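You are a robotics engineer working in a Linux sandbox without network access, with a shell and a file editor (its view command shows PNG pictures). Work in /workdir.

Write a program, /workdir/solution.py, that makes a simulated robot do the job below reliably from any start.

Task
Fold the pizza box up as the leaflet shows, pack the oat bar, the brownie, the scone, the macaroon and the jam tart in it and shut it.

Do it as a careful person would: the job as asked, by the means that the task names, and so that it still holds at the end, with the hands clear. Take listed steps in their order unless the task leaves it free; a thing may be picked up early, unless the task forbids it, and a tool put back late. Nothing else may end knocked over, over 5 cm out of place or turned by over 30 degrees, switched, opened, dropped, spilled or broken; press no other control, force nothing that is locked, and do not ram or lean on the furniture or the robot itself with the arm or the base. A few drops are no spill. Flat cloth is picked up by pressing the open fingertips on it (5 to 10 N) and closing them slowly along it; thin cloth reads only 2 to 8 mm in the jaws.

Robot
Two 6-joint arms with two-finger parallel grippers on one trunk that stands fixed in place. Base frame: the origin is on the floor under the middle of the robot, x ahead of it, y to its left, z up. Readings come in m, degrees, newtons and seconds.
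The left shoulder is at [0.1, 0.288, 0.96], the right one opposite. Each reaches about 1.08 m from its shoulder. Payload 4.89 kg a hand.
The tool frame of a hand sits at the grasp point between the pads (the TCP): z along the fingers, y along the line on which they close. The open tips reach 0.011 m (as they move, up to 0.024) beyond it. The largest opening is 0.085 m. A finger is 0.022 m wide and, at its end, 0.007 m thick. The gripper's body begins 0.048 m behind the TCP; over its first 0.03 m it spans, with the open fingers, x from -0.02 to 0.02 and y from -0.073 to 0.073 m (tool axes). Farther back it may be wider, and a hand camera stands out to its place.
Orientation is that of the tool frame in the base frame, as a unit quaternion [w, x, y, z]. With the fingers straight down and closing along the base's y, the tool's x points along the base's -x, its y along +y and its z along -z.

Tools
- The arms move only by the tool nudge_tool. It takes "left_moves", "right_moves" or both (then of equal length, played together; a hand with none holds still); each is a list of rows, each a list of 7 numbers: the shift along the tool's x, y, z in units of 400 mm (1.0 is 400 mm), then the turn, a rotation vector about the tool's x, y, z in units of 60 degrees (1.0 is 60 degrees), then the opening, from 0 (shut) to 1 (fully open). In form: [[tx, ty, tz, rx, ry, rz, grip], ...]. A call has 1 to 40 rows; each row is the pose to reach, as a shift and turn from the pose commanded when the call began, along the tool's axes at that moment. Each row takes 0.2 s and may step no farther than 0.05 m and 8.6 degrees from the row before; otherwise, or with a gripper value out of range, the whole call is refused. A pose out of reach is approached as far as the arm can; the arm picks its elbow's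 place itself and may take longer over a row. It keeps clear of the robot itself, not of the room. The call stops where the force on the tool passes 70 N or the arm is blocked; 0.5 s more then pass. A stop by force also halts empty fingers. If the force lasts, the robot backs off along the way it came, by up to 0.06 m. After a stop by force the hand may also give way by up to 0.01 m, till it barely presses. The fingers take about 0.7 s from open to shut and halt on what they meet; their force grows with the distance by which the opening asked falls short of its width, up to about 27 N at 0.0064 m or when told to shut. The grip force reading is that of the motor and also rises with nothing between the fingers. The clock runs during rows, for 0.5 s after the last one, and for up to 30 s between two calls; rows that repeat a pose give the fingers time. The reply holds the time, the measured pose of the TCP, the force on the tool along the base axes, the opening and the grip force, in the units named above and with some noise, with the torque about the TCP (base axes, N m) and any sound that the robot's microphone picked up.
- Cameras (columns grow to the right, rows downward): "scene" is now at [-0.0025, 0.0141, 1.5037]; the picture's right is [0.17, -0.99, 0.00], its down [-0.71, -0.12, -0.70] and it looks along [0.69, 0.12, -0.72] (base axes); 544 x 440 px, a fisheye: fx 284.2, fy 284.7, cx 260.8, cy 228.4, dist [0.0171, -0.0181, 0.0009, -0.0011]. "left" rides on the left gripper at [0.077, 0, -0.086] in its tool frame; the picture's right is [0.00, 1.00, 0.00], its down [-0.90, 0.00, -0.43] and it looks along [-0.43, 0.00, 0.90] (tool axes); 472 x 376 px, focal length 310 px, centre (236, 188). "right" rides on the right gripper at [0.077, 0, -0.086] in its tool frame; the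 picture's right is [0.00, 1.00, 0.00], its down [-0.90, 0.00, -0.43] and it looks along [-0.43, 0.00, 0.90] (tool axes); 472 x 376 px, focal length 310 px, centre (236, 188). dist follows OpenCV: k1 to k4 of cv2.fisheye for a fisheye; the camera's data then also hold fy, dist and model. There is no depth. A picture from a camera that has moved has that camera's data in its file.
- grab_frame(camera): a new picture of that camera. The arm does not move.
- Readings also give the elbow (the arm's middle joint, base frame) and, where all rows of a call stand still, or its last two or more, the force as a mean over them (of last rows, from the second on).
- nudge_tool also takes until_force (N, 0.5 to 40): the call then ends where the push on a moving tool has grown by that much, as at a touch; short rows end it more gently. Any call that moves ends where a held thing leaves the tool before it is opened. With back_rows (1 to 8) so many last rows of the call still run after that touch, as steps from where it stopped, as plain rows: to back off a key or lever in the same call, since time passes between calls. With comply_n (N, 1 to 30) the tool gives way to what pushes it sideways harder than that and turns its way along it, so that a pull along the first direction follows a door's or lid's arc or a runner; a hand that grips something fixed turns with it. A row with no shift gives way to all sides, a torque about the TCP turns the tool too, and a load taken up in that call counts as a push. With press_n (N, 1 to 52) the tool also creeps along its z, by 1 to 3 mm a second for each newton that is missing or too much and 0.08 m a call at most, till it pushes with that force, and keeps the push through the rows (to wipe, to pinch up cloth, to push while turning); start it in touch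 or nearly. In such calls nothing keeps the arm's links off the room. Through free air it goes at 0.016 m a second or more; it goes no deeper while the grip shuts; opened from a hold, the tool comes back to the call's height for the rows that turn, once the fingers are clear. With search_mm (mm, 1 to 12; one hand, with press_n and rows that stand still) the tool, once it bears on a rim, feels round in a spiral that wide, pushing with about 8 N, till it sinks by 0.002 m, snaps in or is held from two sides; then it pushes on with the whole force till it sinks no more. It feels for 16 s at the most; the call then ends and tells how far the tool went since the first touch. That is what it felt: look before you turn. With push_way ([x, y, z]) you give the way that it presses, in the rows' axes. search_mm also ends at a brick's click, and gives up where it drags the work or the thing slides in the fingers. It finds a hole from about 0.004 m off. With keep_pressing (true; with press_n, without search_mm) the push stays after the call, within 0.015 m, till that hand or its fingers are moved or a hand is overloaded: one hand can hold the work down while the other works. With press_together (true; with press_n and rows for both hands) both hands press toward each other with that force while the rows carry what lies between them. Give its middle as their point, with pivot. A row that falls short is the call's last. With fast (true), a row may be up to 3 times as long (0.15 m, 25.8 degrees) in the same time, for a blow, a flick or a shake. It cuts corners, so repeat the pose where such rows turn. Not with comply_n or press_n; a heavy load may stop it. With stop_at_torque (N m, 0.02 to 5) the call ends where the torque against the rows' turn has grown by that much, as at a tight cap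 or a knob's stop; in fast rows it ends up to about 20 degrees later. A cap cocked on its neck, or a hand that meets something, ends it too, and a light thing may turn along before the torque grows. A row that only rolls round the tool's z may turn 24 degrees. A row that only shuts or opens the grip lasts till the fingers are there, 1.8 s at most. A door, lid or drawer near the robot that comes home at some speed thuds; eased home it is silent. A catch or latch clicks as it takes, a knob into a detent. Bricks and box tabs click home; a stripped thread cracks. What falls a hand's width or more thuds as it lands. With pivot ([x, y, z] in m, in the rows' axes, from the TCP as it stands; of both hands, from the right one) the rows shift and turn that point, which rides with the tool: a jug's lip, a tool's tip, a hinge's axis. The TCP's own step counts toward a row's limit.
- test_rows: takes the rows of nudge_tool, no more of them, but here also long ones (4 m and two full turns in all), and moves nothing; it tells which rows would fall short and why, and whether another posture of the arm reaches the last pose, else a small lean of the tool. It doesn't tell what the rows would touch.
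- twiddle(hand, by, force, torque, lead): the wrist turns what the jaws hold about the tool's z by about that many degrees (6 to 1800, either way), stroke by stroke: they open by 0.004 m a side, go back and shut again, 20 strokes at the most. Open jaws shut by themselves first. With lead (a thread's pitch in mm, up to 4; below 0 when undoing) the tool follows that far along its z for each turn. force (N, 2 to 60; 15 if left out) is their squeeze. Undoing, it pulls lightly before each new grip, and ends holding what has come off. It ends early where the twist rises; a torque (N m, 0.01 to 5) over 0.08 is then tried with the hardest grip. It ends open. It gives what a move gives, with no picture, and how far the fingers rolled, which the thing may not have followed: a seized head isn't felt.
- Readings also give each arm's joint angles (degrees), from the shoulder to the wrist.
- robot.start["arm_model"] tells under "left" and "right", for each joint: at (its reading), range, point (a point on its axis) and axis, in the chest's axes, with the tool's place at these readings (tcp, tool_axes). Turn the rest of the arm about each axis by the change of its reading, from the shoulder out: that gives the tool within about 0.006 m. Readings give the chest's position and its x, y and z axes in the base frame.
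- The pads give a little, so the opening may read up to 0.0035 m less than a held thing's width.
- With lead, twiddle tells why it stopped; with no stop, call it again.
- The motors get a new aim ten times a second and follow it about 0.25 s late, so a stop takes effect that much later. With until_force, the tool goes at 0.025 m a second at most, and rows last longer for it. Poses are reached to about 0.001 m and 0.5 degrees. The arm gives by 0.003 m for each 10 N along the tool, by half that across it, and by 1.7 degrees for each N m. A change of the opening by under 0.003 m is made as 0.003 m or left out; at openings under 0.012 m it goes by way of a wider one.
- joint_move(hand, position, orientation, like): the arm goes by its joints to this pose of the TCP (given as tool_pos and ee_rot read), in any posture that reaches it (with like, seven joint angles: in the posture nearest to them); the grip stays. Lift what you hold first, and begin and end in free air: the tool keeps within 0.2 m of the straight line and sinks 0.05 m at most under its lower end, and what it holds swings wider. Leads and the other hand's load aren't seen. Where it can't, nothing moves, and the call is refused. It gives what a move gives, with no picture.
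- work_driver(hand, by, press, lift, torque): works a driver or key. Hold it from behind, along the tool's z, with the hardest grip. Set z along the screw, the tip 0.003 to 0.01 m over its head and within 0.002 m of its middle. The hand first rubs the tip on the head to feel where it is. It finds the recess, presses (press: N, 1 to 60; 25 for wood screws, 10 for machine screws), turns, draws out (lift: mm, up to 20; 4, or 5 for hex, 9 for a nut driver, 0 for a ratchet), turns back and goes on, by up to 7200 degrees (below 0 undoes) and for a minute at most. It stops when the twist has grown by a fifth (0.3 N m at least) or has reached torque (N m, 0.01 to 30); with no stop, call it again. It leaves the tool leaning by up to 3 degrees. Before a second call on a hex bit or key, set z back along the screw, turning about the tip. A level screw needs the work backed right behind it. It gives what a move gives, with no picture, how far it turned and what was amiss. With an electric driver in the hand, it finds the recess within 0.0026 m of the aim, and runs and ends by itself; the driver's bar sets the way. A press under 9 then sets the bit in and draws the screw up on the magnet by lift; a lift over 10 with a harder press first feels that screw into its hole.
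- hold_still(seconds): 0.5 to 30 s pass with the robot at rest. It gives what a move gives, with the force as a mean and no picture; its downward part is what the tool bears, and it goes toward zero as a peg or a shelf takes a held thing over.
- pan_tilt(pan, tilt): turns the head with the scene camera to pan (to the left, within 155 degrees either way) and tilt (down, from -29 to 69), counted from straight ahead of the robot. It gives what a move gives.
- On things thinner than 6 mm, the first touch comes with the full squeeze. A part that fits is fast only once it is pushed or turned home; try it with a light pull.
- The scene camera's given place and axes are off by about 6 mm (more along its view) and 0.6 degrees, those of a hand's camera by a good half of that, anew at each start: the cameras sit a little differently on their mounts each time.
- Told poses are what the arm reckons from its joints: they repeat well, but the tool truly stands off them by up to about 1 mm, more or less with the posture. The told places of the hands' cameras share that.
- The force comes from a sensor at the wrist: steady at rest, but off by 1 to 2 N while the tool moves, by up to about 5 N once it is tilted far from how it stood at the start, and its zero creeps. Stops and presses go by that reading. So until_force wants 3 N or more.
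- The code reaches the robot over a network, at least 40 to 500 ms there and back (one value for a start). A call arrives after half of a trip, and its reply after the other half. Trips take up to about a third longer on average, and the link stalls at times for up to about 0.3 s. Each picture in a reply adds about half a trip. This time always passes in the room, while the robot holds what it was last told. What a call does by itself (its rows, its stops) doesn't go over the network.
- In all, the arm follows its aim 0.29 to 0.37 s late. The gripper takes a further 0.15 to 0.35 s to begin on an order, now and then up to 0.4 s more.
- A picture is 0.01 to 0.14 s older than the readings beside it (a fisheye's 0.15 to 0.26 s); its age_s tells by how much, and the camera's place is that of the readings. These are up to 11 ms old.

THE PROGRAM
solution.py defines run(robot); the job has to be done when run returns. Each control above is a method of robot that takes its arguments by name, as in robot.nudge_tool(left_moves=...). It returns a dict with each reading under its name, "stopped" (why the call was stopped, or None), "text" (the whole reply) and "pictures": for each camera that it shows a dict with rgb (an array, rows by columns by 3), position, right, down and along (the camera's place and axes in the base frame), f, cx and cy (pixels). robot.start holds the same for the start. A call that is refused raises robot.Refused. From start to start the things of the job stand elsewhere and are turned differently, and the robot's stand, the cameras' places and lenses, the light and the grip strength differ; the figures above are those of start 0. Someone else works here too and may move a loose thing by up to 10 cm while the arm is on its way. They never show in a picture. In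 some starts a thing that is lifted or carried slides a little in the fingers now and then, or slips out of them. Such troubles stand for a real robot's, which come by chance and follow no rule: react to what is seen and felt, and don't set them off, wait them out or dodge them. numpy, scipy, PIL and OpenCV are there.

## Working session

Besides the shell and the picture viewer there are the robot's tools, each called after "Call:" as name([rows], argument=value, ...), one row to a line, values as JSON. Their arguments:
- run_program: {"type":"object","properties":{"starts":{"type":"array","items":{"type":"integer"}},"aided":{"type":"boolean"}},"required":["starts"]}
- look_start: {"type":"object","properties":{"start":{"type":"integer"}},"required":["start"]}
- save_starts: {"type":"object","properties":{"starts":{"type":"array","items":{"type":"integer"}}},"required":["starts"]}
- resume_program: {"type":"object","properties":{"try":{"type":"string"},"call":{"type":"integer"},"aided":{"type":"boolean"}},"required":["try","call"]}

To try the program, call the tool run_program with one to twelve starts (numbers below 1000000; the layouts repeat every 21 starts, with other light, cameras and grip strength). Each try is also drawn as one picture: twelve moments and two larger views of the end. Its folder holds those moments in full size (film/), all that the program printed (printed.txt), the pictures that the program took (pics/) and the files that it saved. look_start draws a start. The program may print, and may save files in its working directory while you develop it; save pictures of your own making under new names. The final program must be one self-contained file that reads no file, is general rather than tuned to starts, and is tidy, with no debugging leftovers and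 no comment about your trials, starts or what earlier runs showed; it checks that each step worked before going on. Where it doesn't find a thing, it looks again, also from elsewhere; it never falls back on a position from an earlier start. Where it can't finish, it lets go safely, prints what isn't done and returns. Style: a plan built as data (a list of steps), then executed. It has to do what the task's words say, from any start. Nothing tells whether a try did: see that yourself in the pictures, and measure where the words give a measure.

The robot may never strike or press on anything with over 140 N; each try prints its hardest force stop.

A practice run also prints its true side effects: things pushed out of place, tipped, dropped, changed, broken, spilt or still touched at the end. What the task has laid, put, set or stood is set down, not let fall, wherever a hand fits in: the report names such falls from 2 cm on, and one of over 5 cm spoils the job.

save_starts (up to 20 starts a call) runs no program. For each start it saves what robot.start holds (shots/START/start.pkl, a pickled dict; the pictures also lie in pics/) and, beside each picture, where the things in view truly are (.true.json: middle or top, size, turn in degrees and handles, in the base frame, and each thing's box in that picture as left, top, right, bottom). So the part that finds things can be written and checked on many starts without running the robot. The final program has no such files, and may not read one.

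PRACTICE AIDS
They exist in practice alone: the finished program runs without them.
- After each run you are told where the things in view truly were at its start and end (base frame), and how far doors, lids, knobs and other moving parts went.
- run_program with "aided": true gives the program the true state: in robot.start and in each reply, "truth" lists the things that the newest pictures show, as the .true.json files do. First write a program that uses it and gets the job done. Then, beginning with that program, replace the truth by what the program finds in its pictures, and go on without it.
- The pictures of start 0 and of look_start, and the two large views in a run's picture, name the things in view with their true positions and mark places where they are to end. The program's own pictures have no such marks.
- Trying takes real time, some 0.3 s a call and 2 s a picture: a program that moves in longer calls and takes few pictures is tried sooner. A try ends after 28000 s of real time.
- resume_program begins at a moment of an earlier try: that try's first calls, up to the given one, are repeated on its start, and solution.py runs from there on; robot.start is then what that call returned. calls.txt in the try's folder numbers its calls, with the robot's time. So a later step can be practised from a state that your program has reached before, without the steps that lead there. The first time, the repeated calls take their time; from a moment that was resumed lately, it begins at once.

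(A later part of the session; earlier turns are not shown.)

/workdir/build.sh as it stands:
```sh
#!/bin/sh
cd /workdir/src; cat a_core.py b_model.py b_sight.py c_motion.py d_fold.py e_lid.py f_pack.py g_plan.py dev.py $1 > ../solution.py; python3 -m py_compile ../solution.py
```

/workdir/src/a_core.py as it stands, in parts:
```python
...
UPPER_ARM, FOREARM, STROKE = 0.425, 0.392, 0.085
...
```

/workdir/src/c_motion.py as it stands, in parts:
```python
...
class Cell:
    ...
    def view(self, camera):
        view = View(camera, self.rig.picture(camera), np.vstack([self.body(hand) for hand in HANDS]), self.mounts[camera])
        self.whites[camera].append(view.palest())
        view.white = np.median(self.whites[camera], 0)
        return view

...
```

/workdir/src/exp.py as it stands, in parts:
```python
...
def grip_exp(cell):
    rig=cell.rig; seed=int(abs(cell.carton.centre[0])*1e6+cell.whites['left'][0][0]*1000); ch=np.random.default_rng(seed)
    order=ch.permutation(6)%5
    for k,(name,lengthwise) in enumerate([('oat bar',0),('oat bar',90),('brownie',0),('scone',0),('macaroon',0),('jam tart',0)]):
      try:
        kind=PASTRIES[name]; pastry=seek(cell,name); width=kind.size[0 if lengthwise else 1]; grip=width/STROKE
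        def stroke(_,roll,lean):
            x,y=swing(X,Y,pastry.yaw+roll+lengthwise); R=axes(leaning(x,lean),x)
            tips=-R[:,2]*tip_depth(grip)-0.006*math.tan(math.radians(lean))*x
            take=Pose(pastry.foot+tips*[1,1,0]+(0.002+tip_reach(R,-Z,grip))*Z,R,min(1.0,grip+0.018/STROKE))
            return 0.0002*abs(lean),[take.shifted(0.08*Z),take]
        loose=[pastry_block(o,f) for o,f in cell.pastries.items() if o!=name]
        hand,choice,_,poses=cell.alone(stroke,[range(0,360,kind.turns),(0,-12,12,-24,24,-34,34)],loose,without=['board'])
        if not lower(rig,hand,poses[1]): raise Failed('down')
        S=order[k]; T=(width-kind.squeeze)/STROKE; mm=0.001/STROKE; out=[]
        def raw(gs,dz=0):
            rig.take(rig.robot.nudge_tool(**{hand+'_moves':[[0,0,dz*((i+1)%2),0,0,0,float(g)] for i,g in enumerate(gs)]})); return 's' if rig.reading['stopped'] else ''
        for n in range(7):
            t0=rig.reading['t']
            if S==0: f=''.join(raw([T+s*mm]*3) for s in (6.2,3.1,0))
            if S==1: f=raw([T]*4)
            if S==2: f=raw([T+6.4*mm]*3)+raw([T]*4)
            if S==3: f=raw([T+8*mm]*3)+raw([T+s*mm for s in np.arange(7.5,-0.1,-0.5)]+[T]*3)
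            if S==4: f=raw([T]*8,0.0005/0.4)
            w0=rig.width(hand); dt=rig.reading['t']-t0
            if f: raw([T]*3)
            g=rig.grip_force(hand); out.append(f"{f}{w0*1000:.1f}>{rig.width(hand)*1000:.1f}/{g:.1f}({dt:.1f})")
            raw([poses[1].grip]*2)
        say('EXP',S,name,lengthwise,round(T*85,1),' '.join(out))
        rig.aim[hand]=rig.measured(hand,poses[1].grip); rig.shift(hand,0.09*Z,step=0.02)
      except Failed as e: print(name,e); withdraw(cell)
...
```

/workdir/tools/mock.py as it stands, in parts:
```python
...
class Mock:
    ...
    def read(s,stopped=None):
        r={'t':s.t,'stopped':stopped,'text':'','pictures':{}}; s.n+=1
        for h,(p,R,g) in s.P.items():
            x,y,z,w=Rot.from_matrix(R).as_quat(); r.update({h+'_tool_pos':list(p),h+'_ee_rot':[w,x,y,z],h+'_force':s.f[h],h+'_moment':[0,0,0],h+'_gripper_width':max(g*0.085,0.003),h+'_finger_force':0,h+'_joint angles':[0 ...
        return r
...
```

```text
truly, at the start (base frame, m): pizza box middle [0.792, 0.004, 0.741], turned 173.0 degrees; oat bar middle [0.842, 0.466, 0.76], turned 79.0 degrees; pizza box inside top [0.792, 0.003, 0.743], turned 173.0 degrees; brownie middle [0.829, 0.367, 0.762], turned -1.0 degrees; scone middle [0.929, 0.494, 0.763], turned 13.0 degrees; macaroon middle [0.921, 0.406, 0.763], turned -97.0 degrees; jam tart middle [0.908, 0.319, 0.76], turned -97.0 degrees; pizza box right back ear middle [0.663, -0.102, 0.741], turned to 0.0 degrees (shut 90.0, open 0.0); pizza box right lid wing middle [0.658, -0.223, 0.741], turned to 0.0 degrees (shut 90.0, open 0.0); pizza box right side middle [0.677, 0.018, 0.741], turned to 0.0 degrees (shut 90.0, open 0.0); pizza box back wall middle [0.778, -0.116, 0.741], turned to -0.0 degrees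 (shut 90.0, open 0.0); pizza box lid middle [0.765, -0.232, 0.741], turned to 0.0 degrees (shut 90.0, open 0.0); pizza box right front ear middle [0.691, 0.14, 0.741], turned to -0.0 degrees (shut 90.0, open 0.0); pizza box lid flap middle [0.751, -0.343, 0.741], turned to 0.0 degrees (shut 90.0, open 0.0); pizza box left back ear middle [0.894, -0.13, 0.741], turned to 0.0 degrees (shut 90.0, open 0.0); pizza box front wall middle [0.807, 0.125, 0.741], turned to -0.0 degrees (shut 90.0, open 0.0)
truly, at the end (base frame, m): pizza box middle [0.792, 0.004, 0.741], turned 173.0 degrees; oat bar middle [0.84, 0.467, 0.76], turned 80.0 degrees; pizza box inside top [0.792, 0.003, 0.743], turned 173.0 degrees; brownie middle [0.827, 0.367, 0.762], turned 0.0 degrees; scone middle [0.928, 0.495, 0.763], turned 15.0 degrees; macaroon middle [0.922, 0.405, 0.763], turned -97.0 degrees; jam tart middle [0.908, 0.319, 0.76], turned -97.0 degrees; serving board middle [0.877, 0.412, 0.745], turned -7.0 degrees; pizza box inner wall middle [0.813, 0.181, 0.741], turned to -0.0 degrees (shut 90.0, open 0.0); pizza box wall top middle [0.81, 0.154, 0.741], turned to -0.0 degrees (shut 90.0, open 0.0); pizza box left front ear middle [0.922, 0.112, 0.742], turned to 0.0 degrees (shut 90.0, open 0.0); pizza box front wall middle [0.807, 0.125, 0.741], turned to -0.0 degrees (shut 90.0, open 0.0); pizza box right front ear middle [0.691, 0.14, 0.742], turned to 0.0 degrees (shut 90.0, open 0.0); pizza box left side middle [0.908, -0.009, 0.741], turned to 0.0 degrees (shut 90.0, open 0.0); leaflet middle [1.034, -0.02, 0.888], turned -90.0 degrees; pizza box right side middle [0.677, 0.018, 0.741], turned to 0.0 degrees (shut 90.0, open 0.0)
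truly, parts that move: pizza box right back ear turns from 90 (shut) to 0 (open) degrees: 0 at the start, 0 to 0 on the way, 0 at the end; pizza box right lid wing turns from 90 (shut) to 0 (open) degrees: 0 at the start, 0 to 0 on the way, 0 at the end; pizza box right side turns from 90 (shut) to 0 (open) degrees: 0 at the start, 0 to 0 on the way, 0 at the end; pizza box back wall turns from 90 (shut) to 0 (open) degrees: -0 at the start, -0 to -0 on the way, 0 at the end; pizza box lid turns from 90 (shut) to 0 (open) degrees: 0 at the start, 0 to 0 on the way, 0 at the end; pizza box right front ear turns from 90 (shut) to 0 (open) degrees: -0 at the start, -0 to -0 on the way, 0 at the end; pizza box lid flap turns from 90 (shut) to 0 (open) degrees: 0 at the start, 0 to 0 on the way, 0 at the end; pizza box left back ear turns from 90 (shut) to 0 (open) degrees: 0 at the start, 0 to 0 on the way, 0 at the end
oat bar it is out of reach
The box is folded, packed and shut.

start 5: the program ran to its end; ended at 639 s after 330 calls; force stops 0; side effects: none; picture: runs/052_start5/film.png
truly, at the start (base frame, m): pizza box middle [0.785, 0.035, 0.741], turned -175.0 degrees; oat bar middle [0.769, 0.463, 0.76], turned 128.0 degrees; pizza box inside top [0.786, 0.033, 0.743], turned -175.0 degrees; brownie middle [0.836, 0.389, 0.762], turned 48.0 degrees; scone middle [0.805, 0.547, 0.763], turned 62.0 degrees; macaroon middle [0.866, 0.484, 0.763], turned -48.0 degrees; jam tart middle [0.924, 0.417, 0.76], turned -48.0 degrees; pizza box right back ear middle [0.68, -0.096, 0.741], turned to 0.0 degrees (shut 90.0, open 0.0); pizza box right side middle [0.669, 0.025, 0.741], turned to 0.0 degrees (shut 90.0, open 0.0); pizza box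 right lid wing middle [0.701, -0.215, 0.741], turned to 0.0 degrees (shut 90.0, open 0.0); pizza box back wall middle [0.796, -0.086, 0.741], turned to -0.0 degrees (shut 90.0, open 0.0); pizza box right front ear middle [0.658, 0.147, 0.741], turned to -0.0 degrees (shut 90.0, open 0.0); pizza box lid middle [0.807, -0.202, 0.741], turned to 0.0 degrees (shut 90.0, open 0.0); pizza box front wall middle [0.775, 0.156, 0.741], turned to -0.0 degrees (shut 90.0, open 0.0); pizza box left back ear middle [0.912, -0.075, 0.741], turned to 0.0 degrees (shut 90.0, open 0.0); pizza box wall top middle [0.772, 0.185, 0.741], turned to -0.0 degrees (shut 90.0, open 0.0)
truly, at the end (base frame, m): pizza box middle [0.785, 0.035, 0.741], turned -175.0 degrees; oat bar middle [0.769, 0.463, 0.76], turned 129.0 degrees; pizza box inside top [0.786, 0.033, 0.743], turned -175.0 degrees; brownie middle [0.837, 0.389, 0.762], turned 49.0 degrees; scone middle [0.807, 0.549, 0.763], turned 61.0 degrees; macaroon middle [0.866, 0.484, 0.763], turned -47.0 degrees; jam tart middle [0.926, 0.416, 0.76], turned -48.0 degrees; serving board middle [0.834, 0.454, 0.745], turned 42.0 degrees; pizza box left front ear middle [0.891, 0.167, 0.742], turned to -0.0 degrees (shut 90.0, open 0.0); pizza box inner wall middle [0.77, 0.212, 0.741], turned to -0.0 degrees (shut 90.0, open 0.0); pizza box wall top middle [0.772, 0.185, 0.741], turned to -0.0 degrees (shut 90.0, open 0.0); pizza box front wall middle [0.775, 0.156, 0.741], turned to -0.0 degrees (shut 90.0, open 0.0); pizza box left side middle [0.902, 0.045, 0.741], turned to 0.0 degrees (shut 90.0, open 0.0); leaflet middle [1.034, 0.03, 0.888], turned -90.0 degrees; pizza box right front ear middle [0.658, 0.147, 0.742], turned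 to -0.0 degrees (shut 90.0, open 0.0); pizza box right lid wing middle [0.701, -0.215, 0.741], turned to 0.0 degrees (shut 90.0, open 0.0)
truly, parts that move: pizza box right back ear turns from 90 (shut) to 0 (open) degrees: 0 at the start, 0 to 0 on the way, 0 at the end; pizza box right side turns from 90 (shut) to 0 (open) degrees: 0 at the start, 0 to 0 on the way, 0 at the end; pizza box right lid wing turns from 90 (shut) to 0 (open) degrees: 0 at the start, 0 to 0 on the way, 0 at the end; pizza box back wall turns from 90 (shut) to 0 (open) degrees: -0 at the start, -0 to -0 on the way, 0 at the end; pizza box right front ear turns from 90 (shut) to 0 (open) degrees: -0 at the start, -0 to -0 on the way, -0 at the end; pizza box lid turns from 90 (shut) to 0 (open) degrees: 0 at the start, 0 to 0 on the way, 0 at the end; pizza box front wall turns from 90 (shut) to 0 (open) degrees: -0 at the start, -0 to -0 on the way, -0 at the end; pizza box left back ear turns from 90 (shut) to 0 (open) degrees: 0 at the start, 0 to 0 on the way, 0 at the end
The box is folded, packed and shut.

start 6: the program ran to its end; ended at 545 s after 287 calls; force stops 0; side effects: bake brownie broken; picture: runs/052_start6/film.png
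truly, at the start (base frame, m): pizza box middle [0.774, 0.055, 0.741], turned 178.0 degrees; oat bar middle [0.85, 0.407, 0.76], turned -146.0 degrees; pizza box inside top [0.774, 0.053, 0.743], turned 178.0 degrees; brownie middle [0.928, 0.47, 0.762], turned 134.0 degrees; scone middle [0.768, 0.449, 0.763], turned 148.0 degrees; macaroon middle [0.835, 0.506, 0.763], turned 38.0 degrees; jam tart middle [0.905, 0.559, 0.76], turned 38.0 degrees; pizza box right back ear middle [0.652, -0.061, 0.741], turned to 0.0 degrees (shut 90.0, open 0.0); pizza box right lid wing middle [0.657, -0.182, 0.741], turned to 0.0 degrees (shut 90.0, open 0.0); pizza box right side middle [0.657, 0.06, 0.741], turned to 0.0 degrees (shut 90.0, open 0.0); pizza box right front ear middle [0.663, 0.182, 0.741], turned to -0.0 degrees (shut 90.0, open 0.0); serving board middle [0.863, 0.471, 0.745], turned 128.0 degrees; pizza box inner wall middle [0.782, 0.233, 0.741], turned to 0.0 degrees (shut 90.0, open 0.0); pizza box back wall middle [0.769, -0.067, 0.741], turned to -0.0 degrees (shut 90.0, open 0.0); pizza box lid middle [0.764, -0.183, 0.741], turned to 0.0 degrees (shut 90.0, open 0.0); pizza box wall top middle [0.781, 0.205, 0.741], turned to -0.0 degrees (shut 90.0, open 0.0)
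truly, at the end (base frame, m): pizza box middle [0.774, 0.055, 0.741], turned 178.0 degrees; oat bar middle [0.85, 0.408, 0.76], turned -145.0 degrees; pizza box inside top [0.774, 0.053, 0.743], turned 178.0 degrees; brownie middle [0.929, 0.468, 0.762], turned 136.0 degrees; scone middle [0.769, 0.448, 0.763], turned 151.0 degrees; macaroon middle [0.847, 0.478, 0.763], turned 40.0 degrees; jam tart middle [0.907, 0.56, 0.76], turned 38.0 degrees; serving board middle [0.863, 0.471, 0.745], turned 128.0 degrees; pizza box inner wall middle [0.782, 0.233, 0.741], turned to -0.0 degrees (shut 90.0, open 0.0); pizza box wall top middle [0.781, 0.205, 0.741], turned to -0.0 degrees (shut 90.0, open 0.0); pizza box right lid wing middle [0.657, -0.182, 0.742], turned to 0.0 degrees (shut 90.0, open 0.0); pizza box left front ear middle [0.896, 0.172, 0.742], turned to 0.0 degrees (shut 90.0, open 0.0); pizza box front wall middle [0.779, 0.177, 0.741], turned to -0.0 degrees (shut 90.0, open 0.0); pizza box lid flap middle [0.759, -0.295, 0.741], turned to 0.0 degrees (shut 90.0, open 0.0)
truly, parts that move: pizza box right back ear turns from 90 (shut) to 0 (open) degrees: 0 at the start, 0 to 0 on the way, 0 at the end; pizza box right lid wing turns from 90 (shut) to 0 (open) degrees: 0 at the start, 0 to 0 on the way, 0 at the end; pizza box right side turns from 90 (shut) to 0 (open) degrees: 0 at the start, 0 to 0 on the way, 0 at the end; pizza box right front ear turns from 90 (shut) to 0 (open) degrees: -0 at the start, -0 to -0 on the way, 0 at the end; pizza box inner wall turns from 90 (shut) to 0 (open) degrees: 0 at the start, 0 to 0 on the way, -0 at the end; pizza box back wall turns from 90 (shut) to 0 (open) degrees: -0 at the start, -0 to -0 on the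 way, 0 at the end; pizza box lid turns from 90 (shut) to 0 (open) degrees: 0 at the start, 0 to 0 on the way, 0 at the end; pizza box wall top turns from 90 (shut) to 0 (open) degrees: -0 at the start, -0 to -0 on the way, -0 at the end
macaroon down
The box is folded, packed and shut.

start 10: the program ran to its end; ended at 590 s after 336 calls; force stops 0; side effects: none; picture: runs/052_start10/film.png
truly, at the start (base frame, m): pizza box middle [0.763, 0.003, 0.741], turned -180.0 degrees; oat bar middle [0.866, 0.435, 0.76], turned -18.0 degrees; pizza box inside top [0.763, 0.001, 0.743], turned -180.0 degrees; brownie middle [0.769, 0.458, 0.762], turned -98.0 degrees; scone middle [0.883, 0.345, 0.763], turned -84.0 degrees; macaroon middle [0.797, 0.363, 0.763], turned 166.0 degrees; jam tart middle [0.712, 0.386, 0.76], turned 166.0 degrees; pizza box right back ear middle [0.648, -0.119, 0.741], turned to 0.0 degrees (shut 90.0, open 0.0); pizza box right side middle [0.647, 0.002, 0.741], turned to 0.0 degrees (shut 90.0, open 0.0); pizza box right lid wing middle [0.658, -0.24, 0.741], turned to 0.0 degrees (shut 90.0, open 0.0); pizza box back wall middle [0.764, -0.119, 0.741], turned to -0.0 degrees (shut 90.0, open 0.0); pizza box right front ear middle [0.646, 0.124, 0.741], turned to -0.0 degrees (shut 90.0, open 0.0); pizza box lid middle [0.765, -0.236, 0.741], turned to 0.0 degrees (shut 90.0, open 0.0); pizza box front wall middle [0.763, 0.124, 0.741], turned to -0.0 degrees (shut 90.0, open 0.0); serving board middle [0.807, 0.406, 0.745], turned -104.0 degrees
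truly, at the end (base frame, m): pizza box middle [0.763, 0.003, 0.741], turned -180.0 degrees; oat bar middle [0.865, 0.432, 0.76], turned -17.0 degrees; pizza box inside top [0.763, 0.001, 0.743], turned -180.0 degrees; brownie middle [0.768, 0.455, 0.762], turned -97.0 degrees; scone middle [0.884, 0.345, 0.763], turned -83.0 degrees; macaroon middle [0.797, 0.361, 0.763], turned 165.0 degrees; jam tart middle [0.712, 0.386, 0.76], turned 166.0 degrees; serving board middle [0.807, 0.406, 0.745], turned -104.0 degrees; pizza box inner wall middle [0.762, 0.181, 0.741], turned to -0.0 degrees (shut 90.0, open 0.0); pizza box wall top middle [0.762, 0.153, 0.741], turned to -0.0 degrees (shut 90.0, open 0.0); pizza box front wall middle [0.763, 0.124, 0.741], turned to -0.0 degrees (shut 90.0, open 0.0); pizza box right front ear middle [0.646, 0.124, 0.742], turned to 0.0 degrees (shut 90.0, open 0.0); pizza box left front ear middle [0.879, 0.126, 0.742], turned to 0.0 degrees (shut 90.0, open 0.0); pizza box right side middle [0.647, 0.002, 0.741], turned to 0.0 degrees (shut 90.0, open 0.0); pizza box right lid wing middle [0.658, -0.24, 0.742], turned to 0.0 degrees (shut 90.0, open 0.0); pizza box left side middle [0.88, 0.003, 0.741], turned to 0.0 degrees (shut 90.0, open 0.0)
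truly, parts that move: pizza box right back ear turns from 90 (shut) to 0 (open) degrees: 0 at the start, 0 to 0 on the way, 0 at the end; pizza box right side turns from 90 (shut) to 0 (open) degrees: 0 at the start, 0 to 0 on the way, 0 at the end; pizza box right lid wing turns from 90 (shut) to 0 (open) degrees: 0 at the start, 0 to 0 on the way, 0 at the end; pizza box back wall turns from 90 (shut) to 0 (open) degrees: -0 at the start, -0 to -0 on the way, 0 at the end; pizza box right front ear turns from 90 (shut) to 0 (open) degrees: -0 at the start, -0 to -0 on the way, 0 at the end; pizza box lid turns from 90 (shut) to 0 (open) degrees: 0 at the start, 0 to 0 on the way, 0 at the end; pizza box front wall turns from 90 (shut) to 0 (open) degrees: -0 at the start, -0 to -0 on the way, -0 at the end; pizza box wall top turns from 90 (shut) to 0 (open) degrees: -0 at the start, -0 to -0 on the way, -0 at the end
The box is folded, packed and shut.

start 18: the program ran to its end; ended at 447 s after 292 calls; force stops 0; side effects: none; picture: runs/052_start18/film.png
truly, at the start (base frame, m): pizza box middle [0.773, 0.007, 0.741], turned 179.0 degrees; oat bar middle [0.881, 0.526, 0.76], turned 84.0 degrees; pizza box inside top [0.773, 0.005, 0.743], turned 179.0 degrees; brownie middle [0.877, 0.426, 0.762], turned 4.0 degrees; scone middle [0.965, 0.561, 0.763], turned 18.0 degrees; macaroon middle [0.965, 0.473, 0.763], turned -92.0 degrees; jam tart middle [0.96, 0.385, 0.76], turned -92.0 degrees; pizza box right side middle [0.657, 0.01, 0.741], turned to 0.0 degrees (shut 90.0, open 0.0); pizza box right front ear middle [0.66, 0.133, 0.741], turned to -0.0 degrees (shut 90.0, open 0.0); pizza box right back ear middle [0.654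, -0.111, 0.741], turned to 0.0 degrees (shut 90.0, open 0.0); pizza box front wall middle [0.776, 0.129, 0.741], turned to -0.0 degrees (shut 90.0, open 0.0); pizza box wall top middle [0.777, 0.157, 0.741], turned to -0.0 degrees (shut 90.0, open 0.0); pizza box back wall middle [0.77, -0.115, 0.741], turned to -0.0 degrees (shut 90.0, open 0.0); pizza box inner wall middle [0.778, 0.185, 0.741], turned to 0.0 degrees (shut 90.0, open 0.0); pizza box right lid wing middle [0.66, -0.232, 0.741], turned to 0.0 degrees (shut 90.0, open 0.0)
truly, at the end (base frame, m): pizza box middle [0.773, 0.007, 0.741], turned 179.0 degrees; oat bar middle [0.881, 0.526, 0.76], turned 85.0 degrees; pizza box inside top [0.773, 0.005, 0.743], turned 179.0 degrees; brownie middle [0.876, 0.426, 0.762], turned 4.0 degrees; scone middle [0.966, 0.563, 0.763], turned 21.0 degrees; macaroon middle [0.964, 0.473, 0.763], turned -92.0 degrees; jam tart middle [0.959, 0.386, 0.76], turned -92.0 degrees; serving board middle [0.921, 0.475, 0.745], turned -2.0 degrees; pizza box left front ear middle [0.893, 0.127, 0.742], turned to 0.0 degrees (shut 90.0, open 0.0); pizza box inner wall middle [0.778, 0.185, 0.741], turned to -0.0 degrees (shut 90.0, open 0.0); pizza box wall top middle [0.777, 0.157, 0.741], turned to -0.0 degrees (shut 90.0, open 0.0); pizza box front wall middle [0.776, 0.129, 0.741], turned to -0.0 degrees (shut 90.0, open 0.0); leaflet middle [1.04, 0.009, 0.888], turned -90.0 degrees; pizza box right lid wing middle [0.66, -0.232, 0.742], turned to 0.0 degrees (shut 90.0, open 0.0); pizza box left side middle [0.89, 0.004, 0.741], turned to 0.0 degrees (shut 90.0, open 0.0); pizza box right front ear middle [0.66, 0.133, 0.742], turned to 0.0 degrees (shut 90.0, open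 0.0)
truly, parts that move: pizza box right side turns from 90 (shut) to 0 (open) degrees: 0 at the start, 0 to 0 on the way, 0 at the end; pizza box right front ear turns from 90 (shut) to 0 (open) degrees: -0 at the start, -0 to -0 on the way, 0 at the end; pizza box right back ear turns from 90 (shut) to 0 (open) degrees: 0 at the start, 0 to 0 on the way, 0 at the end; pizza box front wall turns from 90 (shut) to 0 (open) degrees: -0 at the start, -0 to -0 on the way, -0 at the end; pizza box wall top turns from 90 (shut) to 0 (open) degrees: -0 at the start, -0 to -0 on the way, -0 at the end; pizza box back wall turns from 90 (shut) to 0 (open) degrees: -0 at the start, -0 to -0 on the way, 0 at the end; pizza box inner wall turns from 90 (shut) to 0 (open) degrees: 0 at the start, 0 to 0 on the way, -0 at the end; pizza box right lid wing turns from 90 (shut) to 0 (open) degrees: 0 at the start, 0 to 0 on the way, 0 at the end
oat bar it is out of reach
The box is folded, packed and shut.

start 105: the program ran to its end; ended at 597 s after 330 calls; force stops 0; side effects: none; picture: runs/052_start105/film.png
truly, at the start (base frame, m): pizza box middle [0.757, 0.064, 0.741], turned -173.0 degrees; oat bar middle [0.97, 0.447, 0.76], turned -38.0 degrees; pizza box inside top [0.757, 0.063, 0.743], turned -173.0 degrees; brownie middle [0.887, 0.503, 0.762], turned -118.0 degrees; scone middle [0.955, 0.357, 0.763], turned -104.0 degrees; macaroon middle [0.88, 0.403, 0.763], turned 146.0 degrees; jam tart middle [0.809, 0.454, 0.76], turned 146.0 degrees; pizza box right side middle [0.641, 0.049, 0.741], turned to 0.0 degrees (shut 90.0, open 0.0); pizza box right back ear middle [0.657, -0.071, 0.741], turned to 0.0 degrees (shut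 90.0, open 0.0); pizza box right front ear middle [0.626, 0.17, 0.741], turned to -0.0 degrees (shut 90.0, open 0.0); pizza box back wall middle [0.773, -0.057, 0.741], turned to -0.0 degrees (shut 90.0, open 0.0); pizza box front wall middle [0.741, 0.185, 0.741], turned to -0.0 degrees (shut 90.0, open 0.0); pizza box right lid wing middle [0.683, -0.189, 0.741], turned to 0.0 degrees (shut 90.0, open 0.0); pizza box wall top middle [0.738, 0.213, 0.741], turned to -0.0 degrees (shut 90.0, open 0.0); pizza box inner wall middle [0.734, 0.241, 0.741], turned to 0.0 degrees (shut 90.0, open 0.0); pizza box lid middle [0.788, -0.172, 0.741], turned to 0.0 degrees (shut 90.0, open 0.0)
truly, at the end (base frame, m): pizza box middle [0.757, 0.064, 0.741], turned -173.0 degrees; oat bar middle [0.972, 0.446, 0.76], turned -37.0 degrees; pizza box inside top [0.757, 0.063, 0.743], turned -173.0 degrees; brownie middle [0.888, 0.504, 0.762], turned -121.0 degrees; scone middle [0.955, 0.356, 0.763], turned -103.0 degrees; macaroon middle [0.881, 0.402, 0.763], turned 147.0 degrees; jam tart middle [0.809, 0.454, 0.76], turned 146.0 degrees; serving board middle [0.905, 0.44, 0.745], turned -124.0 degrees; pizza box inner wall middle [0.734, 0.241, 0.741], turned to -0.0 degrees (shut 90.0, open 0.0); pizza box wall top middle [0.738, 0.213, 0.741], turned to -0.0 degrees (shut 90.0, open 0.0); pizza box left front ear middle [0.857, 0.201, 0.742], turned to 0.0 degrees (shut 90.0, open 0.0); pizza box front wall middle [0.741, 0.185, 0.741], turned to 0.0 degrees (shut 90.0, open 0.0); pizza box right front ear middle [0.626, 0.17, 0.742], turned to 0.0 degrees (shut 90.0, open 0.0); pizza box left side middle [0.873, 0.079, 0.741], turned to 0.0 degrees (shut 90.0, open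 0.0); pizza box right lid wing middle [0.683, -0.189, 0.742], turned to 0.0 degrees (shut 90.0, open 0.0)
truly, parts that move: pizza box right side turns from 90 (shut) to 0 (open) degrees: 0 at the start, 0 to 0 on the way, 0 at the end; pizza box right back ear turns from 90 (shut) to 0 (open) degrees: 0 at the start, 0 to 0 on the way, 0 at the end; pizza box right front ear turns from 90 (shut) to 0 (open) degrees: -0 at the start, -0 to -0 on the way, 0 at the end; pizza box back wall turns from 90 (shut) to 0 (open) degrees: -0 at the start, -0 to -0 on the way, 0 at the end; pizza box front wall turns from 90 (shut) to 0 (open) degrees: -0 at the start, -0 to -0 on the way, 0 at the end; pizza box right lid wing turns from 90 (shut) to 0 (open) degrees: 0 at the start, 0 to 0 on the way, 0 at the end; pizza box wall top turns from 90 (shut) to 0 (open) degrees: -0 at the start, -0 to -0 on the way, -0 at the end; pizza box inner wall turns from 90 (shut) to 0 (open) degrees: 0 at the start, 0 to 0 on the way, -0 at the end
The box is folded, packed and shut.

start 106: the program ran to its end; ended at 486 s after 283 calls; force stops 0; side effects: none; picture: runs/052_start106/film.png
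truly, at the start (base frame, m): pizza box middle [0.714, 0.07, 0.741], turned -179.0 degrees; oat bar middle [0.871, 0.449, 0.76], turned -17.0 degrees; pizza box inside top [0.715, 0.069, 0.743], turned -179.0 degrees; brownie middle [0.773, 0.471, 0.762], turned -97.0 degrees; scone middle [0.889, 0.36, 0.763], turned -83.0 degrees; macaroon middle [0.803, 0.376, 0.763], turned 167.0 degrees; jam tart middle [0.717, 0.397, 0.76], turned 167.0 degrees; pizza box right back ear middle [0.6, -0.053, 0.741], turned to 0.0 degrees (shut 90.0, open 0.0); pizza box right lid wing middle [0.612, -0.173, 0.741], turned to 0.0 degrees (shut 90.0, open 0.0); pizza box right side middle [0.598, 0.068, 0.741], turned to 0.0 degrees (shut 90.0, open 0.0); pizza box back wall middle [0.717, -0.051, 0.741], turned to -0.0 degrees (shut 90.0, open 0.0); pizza box lid middle [0.719, -0.168, 0.741], turned to 0.0 degrees (shut 90.0, open 0.0); pizza box right front ear middle [0.596, 0.191, 0.741], turned to -0.0 degrees (shut 90.0, open 0.0); pizza box lid flap middle [0.721, -0.28, 0.741], turned to 0.0 degrees (shut 90.0, open 0.0); pizza box left back ear middle [0.833, -0.049, 0.741], turned to 0.0 degrees (shut 90.0, open 0.0); pizza box left lid wing middle [0.826, -0.169, 0.741], turned to 0.0 degrees (shut 90.0, open 0.0)
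truly, at the end (base frame, m): pizza box middle [0.714, 0.07, 0.741], turned -179.0 degrees; oat bar middle [0.87, 0.449, 0.76], turned -16.0 degrees; pizza box inside top [0.715, 0.069, 0.743], turned -179.0 degrees; brownie middle [0.773, 0.471, 0.762], turned -95.0 degrees; scone middle [0.891, 0.36, 0.763], turned -84.0 degrees; macaroon middle [0.804, 0.374, 0.763], turned 166.0 degrees; jam tart middle [0.719, 0.395, 0.76], turned 168.0 degrees; serving board middle [0.813, 0.418, 0.745], turned -102.0 degrees; pizza box inner wall middle [0.711, 0.249, 0.742], turned to -0.0 degrees (shut 90.0, open 0.0); pizza box wall top middle [0.712, 0.221, 0.742], turned to -0.0 degrees (shut 90.0, open 0.0); pizza box front wall middle [0.712, 0.192, 0.741], turned to 0.0 degrees (shut 90.0, open 0.0); pizza box left front ear middle [0.829, 0.195, 0.742], turned to 0.0 degrees (shut 90.0, open 0.0); pizza box right front ear middle [0.596, 0.191, 0.742], turned to 0.0 degrees (shut 90.0, open 0.0); pizza box left side middle [0.831, 0.073, 0.741], turned to 0.0 degrees (shut 90.0, open 0.0); pizza box right side middle [0.598, 0.068, 0.741], turned to 0.0 degrees (shut 90.0, open 0.0); pizza box right lid wing middle [0.612, -0.173, 0.742], turned to 0.0 degrees (shut 90.0, open 0.0)
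truly, parts that move: pizza box right back ear turns from 90 (shut) to 0 (open) degrees: 0 at the start, 0 to 0 on the way, 0 at the end; pizza box right lid wing turns from 90 (shut) to 0 (open) degrees: 0 at the start, 0 to 0 on the way, 0 at the end; pizza box right side turns from 90 (shut) to 0 (open) degrees: 0 at the start, 0 to 0 on the way, 0 at the end; pizza box back wall turns from 90 (shut) to 0 (open) degrees: -0 at the start, -0 to -0 on the way, 0 at the end; pizza box lid turns from 90 (shut) to 0 (open) degrees: 0 at the start, 0 to 0 on the way, 0 at the end; pizza box right front ear turns from 90 (shut) to 0 (open) degrees: -0 at the start, -0 to -0 on the way, 0 at the end; pizza box lid flap turns from 90 (shut) to 0 (open) degrees: 0 at the start, 0 to 0 on the way, 0 at the end; pizza box left back ear turns from 90 (shut) to 0 (open) degrees: 0 at the start, 0 to 0 on the way, 0 at the end
oat bar it is out of reach
The box is folded, packed and shut.

start 110: the program ran to its end; ended at 554 s after 333 calls; force stops 0; side effects: none; picture: runs/052_start110/film.png
truly, at the start (base frame, m): pizza box middle [0.785, 0.035, 0.741], turned -175.0 degrees; oat bar middle [0.769, 0.463, 0.76], turned 128.0 degrees; pizza box inside top [0.786, 0.033, 0.743], turned -175.0 degrees; brownie middle [0.836, 0.389, 0.762], turned 48.0 degrees; scone middle [0.805, 0.547, 0.763], turned 62.0 degrees; macaroon middle [0.866, 0.484, 0.763], turned -48.0 degrees; jam tart middle [0.924, 0.417, 0.76], turned -48.0 degrees; pizza box right back ear middle [0.68, -0.096, 0.741], turned to 0.0 degrees (shut 90.0, open 0.0); pizza box right side middle [0.669, 0.025, 0.741], turned to 0.0 degrees (shut 90.0, open 0.0); pizza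 box right lid wing middle [0.701, -0.215, 0.741], turned to 0.0 degrees (shut 90.0, open 0.0); pizza box right front ear middle [0.658, 0.147, 0.741], turned to -0.0 degrees (shut 90.0, open 0.0); pizza box back wall middle [0.796, -0.086, 0.741], turned to -0.0 degrees (shut 90.0, open 0.0); pizza box lid middle [0.807, -0.202, 0.741], turned to 0.0 degrees (shut 90.0, open 0.0); pizza box front wall middle [0.775, 0.156, 0.741], turned to -0.0 degrees (shut 90.0, open 0.0); pizza box wall top middle [0.772, 0.185, 0.741], turned to -0.0 degrees (shut 90.0, open 0.0); pizza box inner wall middle [0.77, 0.212, 0.741], turned to 0.0 degrees (shut 90.0, open 0.0)
truly, at the end (base frame, m): pizza box middle [0.785, 0.035, 0.741], turned -175.0 degrees; oat bar middle [0.769, 0.464, 0.76], turned 129.0 degrees; pizza box inside top [0.786, 0.033, 0.743], turned -175.0 degrees; brownie middle [0.835, 0.39, 0.762], turned 50.0 degrees; scone middle [0.805, 0.549, 0.763], turned 62.0 degrees; macaroon middle [0.866, 0.484, 0.763], turned -47.0 degrees; jam tart middle [0.925, 0.417, 0.76], turned -48.0 degrees; serving board middle [0.834, 0.454, 0.745], turned 42.0 degrees; pizza box left front ear middle [0.891, 0.167, 0.742], turned to 0.0 degrees (shut 90.0, open 0.0); pizza box inner wall middle [0.77, 0.212, 0.742], turned to -0.0 degrees (shut 90.0, open 0.0); pizza box wall top middle [0.772, 0.185, 0.742], turned to -0.0 degrees (shut 90.0, open 0.0); pizza box front wall middle [0.775, 0.156, 0.741], turned to 0.0 degrees (shut 90.0, open 0.0); pizza box left side middle [0.902, 0.045, 0.741], turned to 0.0 degrees (shut 90.0, open 0.0); pizza box right front ear middle [0.658, 0.147, 0.742], turned to 0.0 degrees (shut 90.0, open 0.0); leaflet middle [1.034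, 0.03, 0.888], turned -90.0 degrees; pizza box right lid wing middle [0.701, -0.215, 0.742], turned to 0.0 degrees (shut 90.0, open 0.0)
truly, parts that move: pizza box right back ear turns from 90 (shut) to 0 (open) degrees: 0 at the start, 0 to 0 on the way, 0 at the end; pizza box right side turns from 90 (shut) to 0 (open) degrees: 0 at the start, 0 to 0 on the way, 0 at the end; pizza box right lid wing turns from 90 (shut) to 0 (open) degrees: 0 at the start, 0 to 0 on the way, 0 at the end; pizza box right front ear turns from 90 (shut) to 0 (open) degrees: -0 at the start, -0 to -0 on the way, 0 at the end; pizza box back wall turns from 90 (shut) to 0 (open) degrees: -0 at the start, -0 to -0 on the way, 0 at the end; pizza box lid turns from 90 (shut) to 0 (open) degrees: 0 at the start, 0 to 0 on the way, 0 at the end; pizza box front wall turns from 90 (shut) to 0 (open) degrees: -0 at the start, -0 to -0 on the way, 0 at the end; pizza box wall top turns from 90 (shut) to 0 (open) degrees: -0 at the start, -0 to -0 on the way, -0 at the end
The box is folded, packed and shut.

start 111: the program ran to its end; ended at 589 s after 336 calls; force stops 0; side effects: none; picture: runs/052_start111/film.png
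truly, at the start (base frame, m): pizza box middle [0.774, 0.055, 0.741], turned 178.0 degrees; oat bar middle [0.85, 0.407, 0.76], turned -146.0 degrees; pizza box inside top [0.774, 0.053, 0.743], turned 178.0 degrees; brownie middle [0.928, 0.47, 0.762], turned 134.0 degrees; scone middle [0.768, 0.449, 0.763], turned 148.0 degrees; macaroon middle [0.835, 0.506, 0.763], turned 38.0 degrees; jam tart middle [0.905, 0.559, 0.76], turned 38.0 degrees; pizza box right side middle [0.657, 0.06, 0.741], turned to 0.0 degrees (shut 90.0, open 0.0); pizza box right back ear middle [0.652, -0.061, 0.741], turned to 0.0 degrees (shut 90.0, open 0.0); pizza box right front ear middle [0.663, 0.182, 0.741], turned to -0.0 degrees (shut 90.0, open 0.0); pizza box back wall middle [0.769, -0.067, 0.741], turned to -0.0 degrees (shut 90.0, open 0.0); pizza box right lid wing middle [0.657, -0.182, 0.741], turned to 0.0 degrees (shut 90.0, open 0.0); pizza box inner wall middle [0.782, 0.233, 0.741], turned to 0.0 degrees (shut 90.0, open 0.0); pizza box front wall middle [0.779, 0.177, 0.741], turned to -0.0 degrees (shut 90.0, open 0.0); pizza box wall top middle [0.781, 0.205, 0.741], turned to -0.0 degrees (shut 90.0, open 0.0); serving board middle [0.863, 0.471, 0.745], turned 128.0 degrees
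truly, at the end (base frame, m): pizza box middle [0.774, 0.055, 0.741], turned 178.0 degrees; oat bar middle [0.847, 0.408, 0.76], turned -145.0 degrees; pizza box inside top [0.774, 0.053, 0.743], turned 178.0 degrees; brownie middle [0.928, 0.469, 0.762], turned 136.0 degrees; scone middle [0.769, 0.449, 0.763], turned 149.0 degrees; macaroon middle [0.835, 0.506, 0.763], turned 39.0 degrees; jam tart middle [0.905, 0.56, 0.76], turned 38.0 degrees; serving board middle [0.863, 0.471, 0.745], turned 128.0 degrees; pizza box inner wall middle [0.782, 0.233, 0.742], turned to -0.0 degrees (shut 90.0, open 0.0); pizza box wall top middle [0.781, 0.205, 0.741], turned to -0.0 degrees (shut 90.0, open 0.0); pizza box right lid wing middle [0.657, -0.182, 0.742], turned to 0.0 degrees (shut 90.0, open 0.0); pizza box left front ear middle [0.896, 0.172, 0.742], turned to 0.0 degrees (shut 90.0, open 0.0); pizza box front wall middle [0.779, 0.177, 0.741], turned to 0.0 degrees (shut 90.0, open 0.0); pizza box lid flap middle [0.759, -0.295, 0.741], turned to 0.0 degrees (shut 90.0, open 0.0)
truly, parts that move: pizza box right side turns from 90 (shut) to 0 (open) degrees: 0 at the start, 0 to 0 on the way, 0 at the end; pizza box right back ear turns from 90 (shut) to 0 (open) degrees: 0 at the start, 0 to 0 on the way, 0 at the end; pizza box right front ear turns from 90 (shut) to 0 (open) degrees: -0 at the start, -0 to -0 on the way, 0 at the end; pizza box back wall turns from 90 (shut) to 0 (open) degrees: -0 at the start, -0 to -0 on the way, 0 at the end; pizza box right lid wing turns from 90 (shut) to 0 (open) degrees: 0 at the start, 0 to 0 on the way, 0 at the end; pizza box inner wall turns from 90 (shut) to 0 (open) degrees: 0 at the start, 0 to 0 on the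 way, -0 at the end; pizza box front wall turns from 90 (shut) to 0 (open) degrees: -0 at the start, -0 to -0 on the way, 0 at the end; pizza box wall top turns from 90 (shut) to 0 (open) degrees: -0 at the start, -0 to -0 on the way, -0 at the end
The box is folded, packed and shut.
```

```bash
cd /workdir && for r in runs/052_*; do grep '^EXP' $r/trace.txt | sed "s/$/ ${r#runs/052_start}/"; done | sort -k3,4 -k2,2n -s | sed -E 's/^EXP //; s/([0-9.]+)>\1/\1/g; s/\([0-9.]+\)//g' | sort -k2,4 -s | cut -c1-150
```

```text
0 brownie 0 40.8 40.7/3.1 s42.2>41.0/1.5 40.3/1.8 40.3/2.4 40.3/1.7 40.3/2.0 40.3/2.1 0
0 brownie 0 40.8 s41.3/2.7 40.8/2.0 41.6/2.0 41.6/2.2 41.6/2.0 41.3/2.3 s41.3/1.8 10
0 brownie 0 40.8 41.6/1.9 41.6/1.8 41.6/1.9 41.6/1.6 41.3/2.1 41.3/2.4 s50.9>41.6/2.2 106
0 brownie 0 40.8 40.1/3.2 s42.5>40.1/1.1 41.3/1.1 40.1/1.6 41.3/0.8 39.6/1.4 39.6/1.3 6
1 brownie 0 40.8 41.6/1.7 40.0/3.0 41.2/1.9 s50.4>39.6/3.1 41.2/2.6 41.6/1.7 41.2/2.6 105
1 brownie 0 40.8 s42.0>41.6/1.0 s41.2/0.8 41.6/0.5 s41.2/0.7 41.6/1.5 40.7/1.0 41.2/0.7 2
2 brownie 0 40.8 41.6/1.6 41.6/1.9 40.8/3.0 41.2>41.6/2.3 s42.0>41.6/0.9 41.2/1.2 39.6/1.8 1
2 brownie 0 40.8 40.7/2.6 41.4/1.7 41.0/2.0 39.9/3.4 41.4/1.8 41.0/2.2 s42.2>41.4/0.8 5
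3 brownie 0 40.8 s41.6>41.3/0.6 39.2/2.0 40.3/1.4 42.0/0.9 41.6/1.1 40.3/1.6 s42.7>39.9/1.5 110
4 brownie 0 40.8 s41.5>41.2/1.2 40.0/1.3 41.2/1.4 40.0/1.6 41.2/0.9 40.0/1.6 40.3/1.1 111
4 brownie 0 40.8 s42.0>41.7/1.0 41.2/1.3 40.3/1.9 s41.7/1.0 40.3/1.9 40.9/1.5 41.2/1.3 18
4 brownie 0 40.8 s41.5>41.2/1.2 40.0/1.4 s41.5/1.0 41.2>40.9/1.0 41.5/1.3 40.9>41.2/1.1 s43.7>41.8/1.4 4
0 jam tart 0 42.8 s43.2/2.6 s43.2/2.9 43.6/2.5 43.6/2.5 43.6/2.3 43.6/2.3 43.6/2.5 1
1 jam tart 0 42.8 s43.7/1.2 43.7/1.1 42.9/1.8 43.7>43.3/1.1 s43.7/1.2 s44.1>43.7/1.2 42.9/1.8 0
1 jam tart 0 42.8 s43.5/2.0 44.0/2.2 s44.0/1.9 s44.0/1.4 44.0/1.9 43.5/2.4 44.0/2.0 106
1 jam tart 0 42.8 41.6/4.3 44.1/2.3 42.0/3.5 42.3/3.2 44.1/2.4 42.7/2.8 42.0/3.8 110
1 jam tart 0 42.8 42.5/3.0 43.7/2.4 42.5/3.3 44.0/2.3 s44.0/1.4 43.7/1.8 42.8/1.9 111
1 jam tart 0 42.8 s44.0/0.5 44.0/1.4 43.7/1.7 s44.0/1.0 43.7/1.4 s45.0>43.7/1.2 s52.43.7/1.2 4
2 jam tart 0 42.8 s44.0/1.3 43.7/1.5 s43.7>44.0/1.6 s43.7/1.5 42.3/2.1 44.0>43.7/1.4 s44.0/1.4 18
2 jam tart 0 42.8 41.3/4.4 42.0/3.6 42.0/3.6 41.3/4.1 43.7/2.6 s43.7/1.3 42.5/2.1 6
3 jam tart 0 42.8 42.8/2.6 44.4/1.5 44.0/1.9 44.0/1.9 44.0/1.5 44.4/1.7 44.0/1.3 105
3 jam tart 0 42.8 44.1/1.8 s46.43.7/2.1 44.3/1.7 44.1/1.8 44.3/1.4 s44.1/1.8 44.1/1.5 2
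4 jam tart 0 42.8 44.0/1.9 44.0/1.8 44.0>43.6/1.6 44.0/1.8 44.0/2.4 44.0/1.7 s47.2>43.6/2.1 10
4 jam tart 0 42.8 43.3/2.3 44.1/2.2 43.3/2.4 44.1/2.1 43.3/2.8 44.1/2.1 43.7/2.4 5
0 macaroon 0 40.9 42.8/6.8 43.2/5.3 43.2/5.1 42.8/7.3 43.2/5.5 43.2/4.9 42.0>43.2/5.4 105
0 macaroon 0 40.9 43.7/7.4 43.7/7.2 43.1/8.6 43.7/7.6 43.1/7.4 43.7/7.0 43.1/7.7 111
0 macaroon 0 40.9 43.7/6.1 43.1/7.2 43.1/8.0 43.1/7.6 43.1/7.6 43.1/8.1 43.1/7.8 18
0 macaroon 0 40.9 43.3/4.0 43.3/4.1 43.3/5.0 43.3/5.4 43.3/5.4 43.3/3.5 43.3/4.4 2
0 macaroon 0 40.9 43.7/7.3 43.7/7.0 43.7/7.4 43.7/7.4 43.7/7.0 43.7/7.0 43.7/6.4 4
1 macaroon 0 40.9 43.2/2.9 43.2/3.8 43.2/4.1 43.2/4.2 43.2/4.0 43.2/4.1 43.2/4.1 10
2 macaroon 0 40.9 43.2/5.5 43.2/4.7 43.2/6.6 43.2/4.9 43.2/4.3 43.2/6.7 43.2/4.7 106
2 macaroon 0 40.9 43.0/7.1 43.0/7.7 43.0/7.6 43.0/7.5 43.0/7.9 43.0/7.2 43.0/7.7 110
3 macaroon 0 40.9 43.3/7.7 43.3/6.3 43.3/7.5 43.3/6.9 43.3/6.4 43.3/6.2 43.3/6.4 5
4 macaroon 0 40.9 43.3/5.8 43.3/5.9 43.3/5.9 43.3/5.7 43.3/5.7 43.3/5.4 43.3/5.6 0
4 macaroon 0 40.9 43.2/6.5 43.2/4.1 43.2/5.6 43.2/6.4 43.2/4.4 43.2/5.5 43.2/6.9 1
0 oat bar 0 32.9 34.8/4.4 34.8/3.9 34.8/4.0 34.8/4.9 34.8/4.1 34.8/5.0 34.8/4.1 10
0 oat bar 0 32.9 34.3/7.1 s32.9/2.2 32.9/0.9 33.3/0.7 33.3/0.3 33.3/0.1 33.3/0.1 110
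0 oat bar 0 32.9 34.9/4.0 34.9/4.8 35.3/3.1 34.9/4.3 34.9/4.9 34.9/5.0 35.3/3.9 2
1 oat bar 0 32.9 34.7/5.9 34.7/5.8 34.7/5.9 34.7/5.7 34.7/5.5 34.7/6.1 34.4/6.6 18
1 oat bar 0 32.9 35.0/4.9 34.6/6.6 35.0/4.6 34.6/6.2 35.0/4.7 35.0/6.1 34.6/6.9 5
2 oat bar 0 32.9 34.4/7.0 34.4/6.4 34.7/5.8 34.4/6.9 s35.7>33.5/1.3 33.5/0.9 33.5/2.0 111
3 oat bar 0 32.9 35.0/5.1 35.0/5.6 s40.33.8/2.5 35.0/0.0 35.0/0.0 35.0/0.1 35.0/0.0 0
3 oat bar 0 32.9 34.7/5.1 34.4/6.0 34.7/5.8 34.7/4.9 34.7/3.6 s34.4>34.7/3.1 34.1/6.9 4
3 oat bar 0 32.9 33.6/1.5 33.1/3.0 33.1/3.1 33.1/3.8 34.8/0.1 34.8/0.1 34.8/0.1 6
4 oat bar 0 32.9 34.8/5.3 34.8/4.9 34.8/4.8 34.4/7.0 34.8/5.6 34.8/4.8 34.8/4.6 105
0 oat bar 90 62.9 64.4/3.6 64.4/4.3 64.4/3.6 64.4/4.4 64.0/4.1 64.0/3.8 64.0/4.3 105
0 oat bar 90 62.9 63.8/5.6 63.8/4.8 63.8/3.6 63.8/5.2 s73.3>63.5/1.2 63.8/0.6 63.1/1.1 5
2 oat bar 90 62.9 64.2/4.2 64.2/3.4 65.0/3.2 63.8/4.3 64.2/3.9 64.2/3.2 s65.0>64.2/3.4 0
2 oat bar 90 62.9 64.8/2.5 64.8/3.2 64.8/2.6 64.8/2.6 64.3/3.0 64.8/2.3 64.3/3.3 10
2 oat bar 90 62.9 64.9/2.8 64.9/2.6 64.9/2.8 64.0/4.0 64.5/3.3 64.5/2.8 64.5/2.8 2
3 oat bar 90 62.9 s64.0/3.4 62.4>64.0/2.5 s64.0/2.8 64.0/1.8 s64.4>63.6/4.2 63.2/5.5 64.0/1.6 1
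3 oat bar 90 62.9 63.9/3.9 63.9/4.2 63.5/6.1 s64.8>63.2/3.6 63.5/3.5 63.5/3.4 63.5/3.1 111
4 oat bar 90 62.9 64.3/3.9 64.3/3.7 64.3/3.8 64.3/3.5 64.3/3.9 64.0/3.7 64.0/3.6 106
4 oat bar 90 62.9 63.7/6.0 s65.1>63.3/0.1 63.3/0.1 63.3/0.0 63.3/0.0 63.3/0.1 63.3/0.0 110
4 oat bar 90 62.9 64.1/5.4 63.6/5.8 s63.6/1.0 63.6/1.0 63.1/1.4 63.6/1.5 63.6/1.1 6
0 scone 0 43.8 44.5/2.3 s43.3/2.8 s44.8/1.3 42.9/2.3 s44.5/1.4 43.3/2.0 43.7/2.1 0
0 scone 0 43.8 s43.6/3.0 43.6/2.9 44.5/2.3 43.9/2.7 44.5/2.3 43.9/2.2 s43.9/2.1 1
0 scone 0 43.8 44.1/2.4 43.0/3.1 s44.8>44.4/0.9 44.1/1.0 s44.44.1/0.7 s44.8>44.4/0.7 44.1/1.1 110
0 scone 0 43.8 43.7/3.5 44.0/3.0 44.0/2.8 43.7/2.9 ss44.3>45.0/1.2 42.8/2.7 42.5/2.5 111
0 scone 0 43.8 43.7/2.6 43.7/2.8 s44.8>44.5/1.9 s45.9>43.7/2.0 ss45.6>43.7/1.9 s45.1>43.7/2.0 s44.5/1.7 18
0 scone 0 43.8 44.5/2.2 43.7/2.8 ss44.8>44.5/1.2 43.3/2.0 43.3/1.8 s44.8>44.5/1.6 43.3/1.9 5
1 scone 0 43.8 42.7/4.5 44.4/3.3 43.2/4.1 42.7>42.5/4.3 s45.6>43.2/1.6 42.5/2.3 s44.44.9/0.4 6
2 scone 0 43.8 44.8>44.4/2.0 44.0/2.4 44.4/2.1 44.0/2.0 44.4/2.0 s44.44.0/0.7 44.4/1.0 105
2 scone 0 43.8 s45.0>44.3/2.7 s45.0/1.1 45.0/2.1 44.3/1.9 s47.1>44.0/2.2 45.0/1.9 44.3/2.2 4
3 scone 0 43.8 s47.2>45.2/1.5 s46.0>44.4/1.7 s44.8>45.2/1.4 s44.8>45.2/1.3 44.8/0.8 s53.6>44.8/1.0 44.8/1.3 10
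3 scone 0 43.8 s44.8/1.8 44.8/1.3 42.9/2.5 44.5/1.0 s46.1>44.5/1.3 s44.8>44.5/0.9 s46.7>44.0/1.0 106
4 scone 0 43.8 44.3/1.6 44.3/2.4 44.7/1.6 44.7/1.7 s44.7>44.3/1.5 44.3/1.6 44.7/1.7 2
```

```bash
cd /workdir && python3 - <<'E'
s=open('src/exp.py').read()
s=s.replace("order=ch.permutation(6)%5","order=ch.permutation(8)[:6]%4\n    SQ={'oat bar':(1.5,2.2,4.0),'brownie':(2.5,3.6,8),'scone':(3,4.5,9),'jam tart':(3.5,4.8,9),'macaroon':(1.8,2.4,3.1)}")
s=s.replace("T=(width-kind.squeeze)/STROKE","T=(width-SQ[name][S%3]/1000)/STROKE")
a=s.index("            if S==0"); b=s.index("            w0=")
s=s[:a]+"            f=raw([T+3.5*mm]*3) if S==3 else ''\n            f+=raw([T]*5)\n"+s[b:]
s=s.replace("        for n in range(7):","        cell.view(hand); first=len(LOG)-1\n        for n in range(8):")
s=s.replace("            raw([poses[1].grip]*2)\n","            raw([poses[1].grip]*2)\n        cell.view(hand)\n")
s=s.replace("round(T*85,1),","round(T*85,1),first,")
s=s.replace("('macaroon',0),","")
open('src/exp.py','w').write(s)
E
./build.sh exp.py && python3 -c "import solution"
```

```text
(no output)
```

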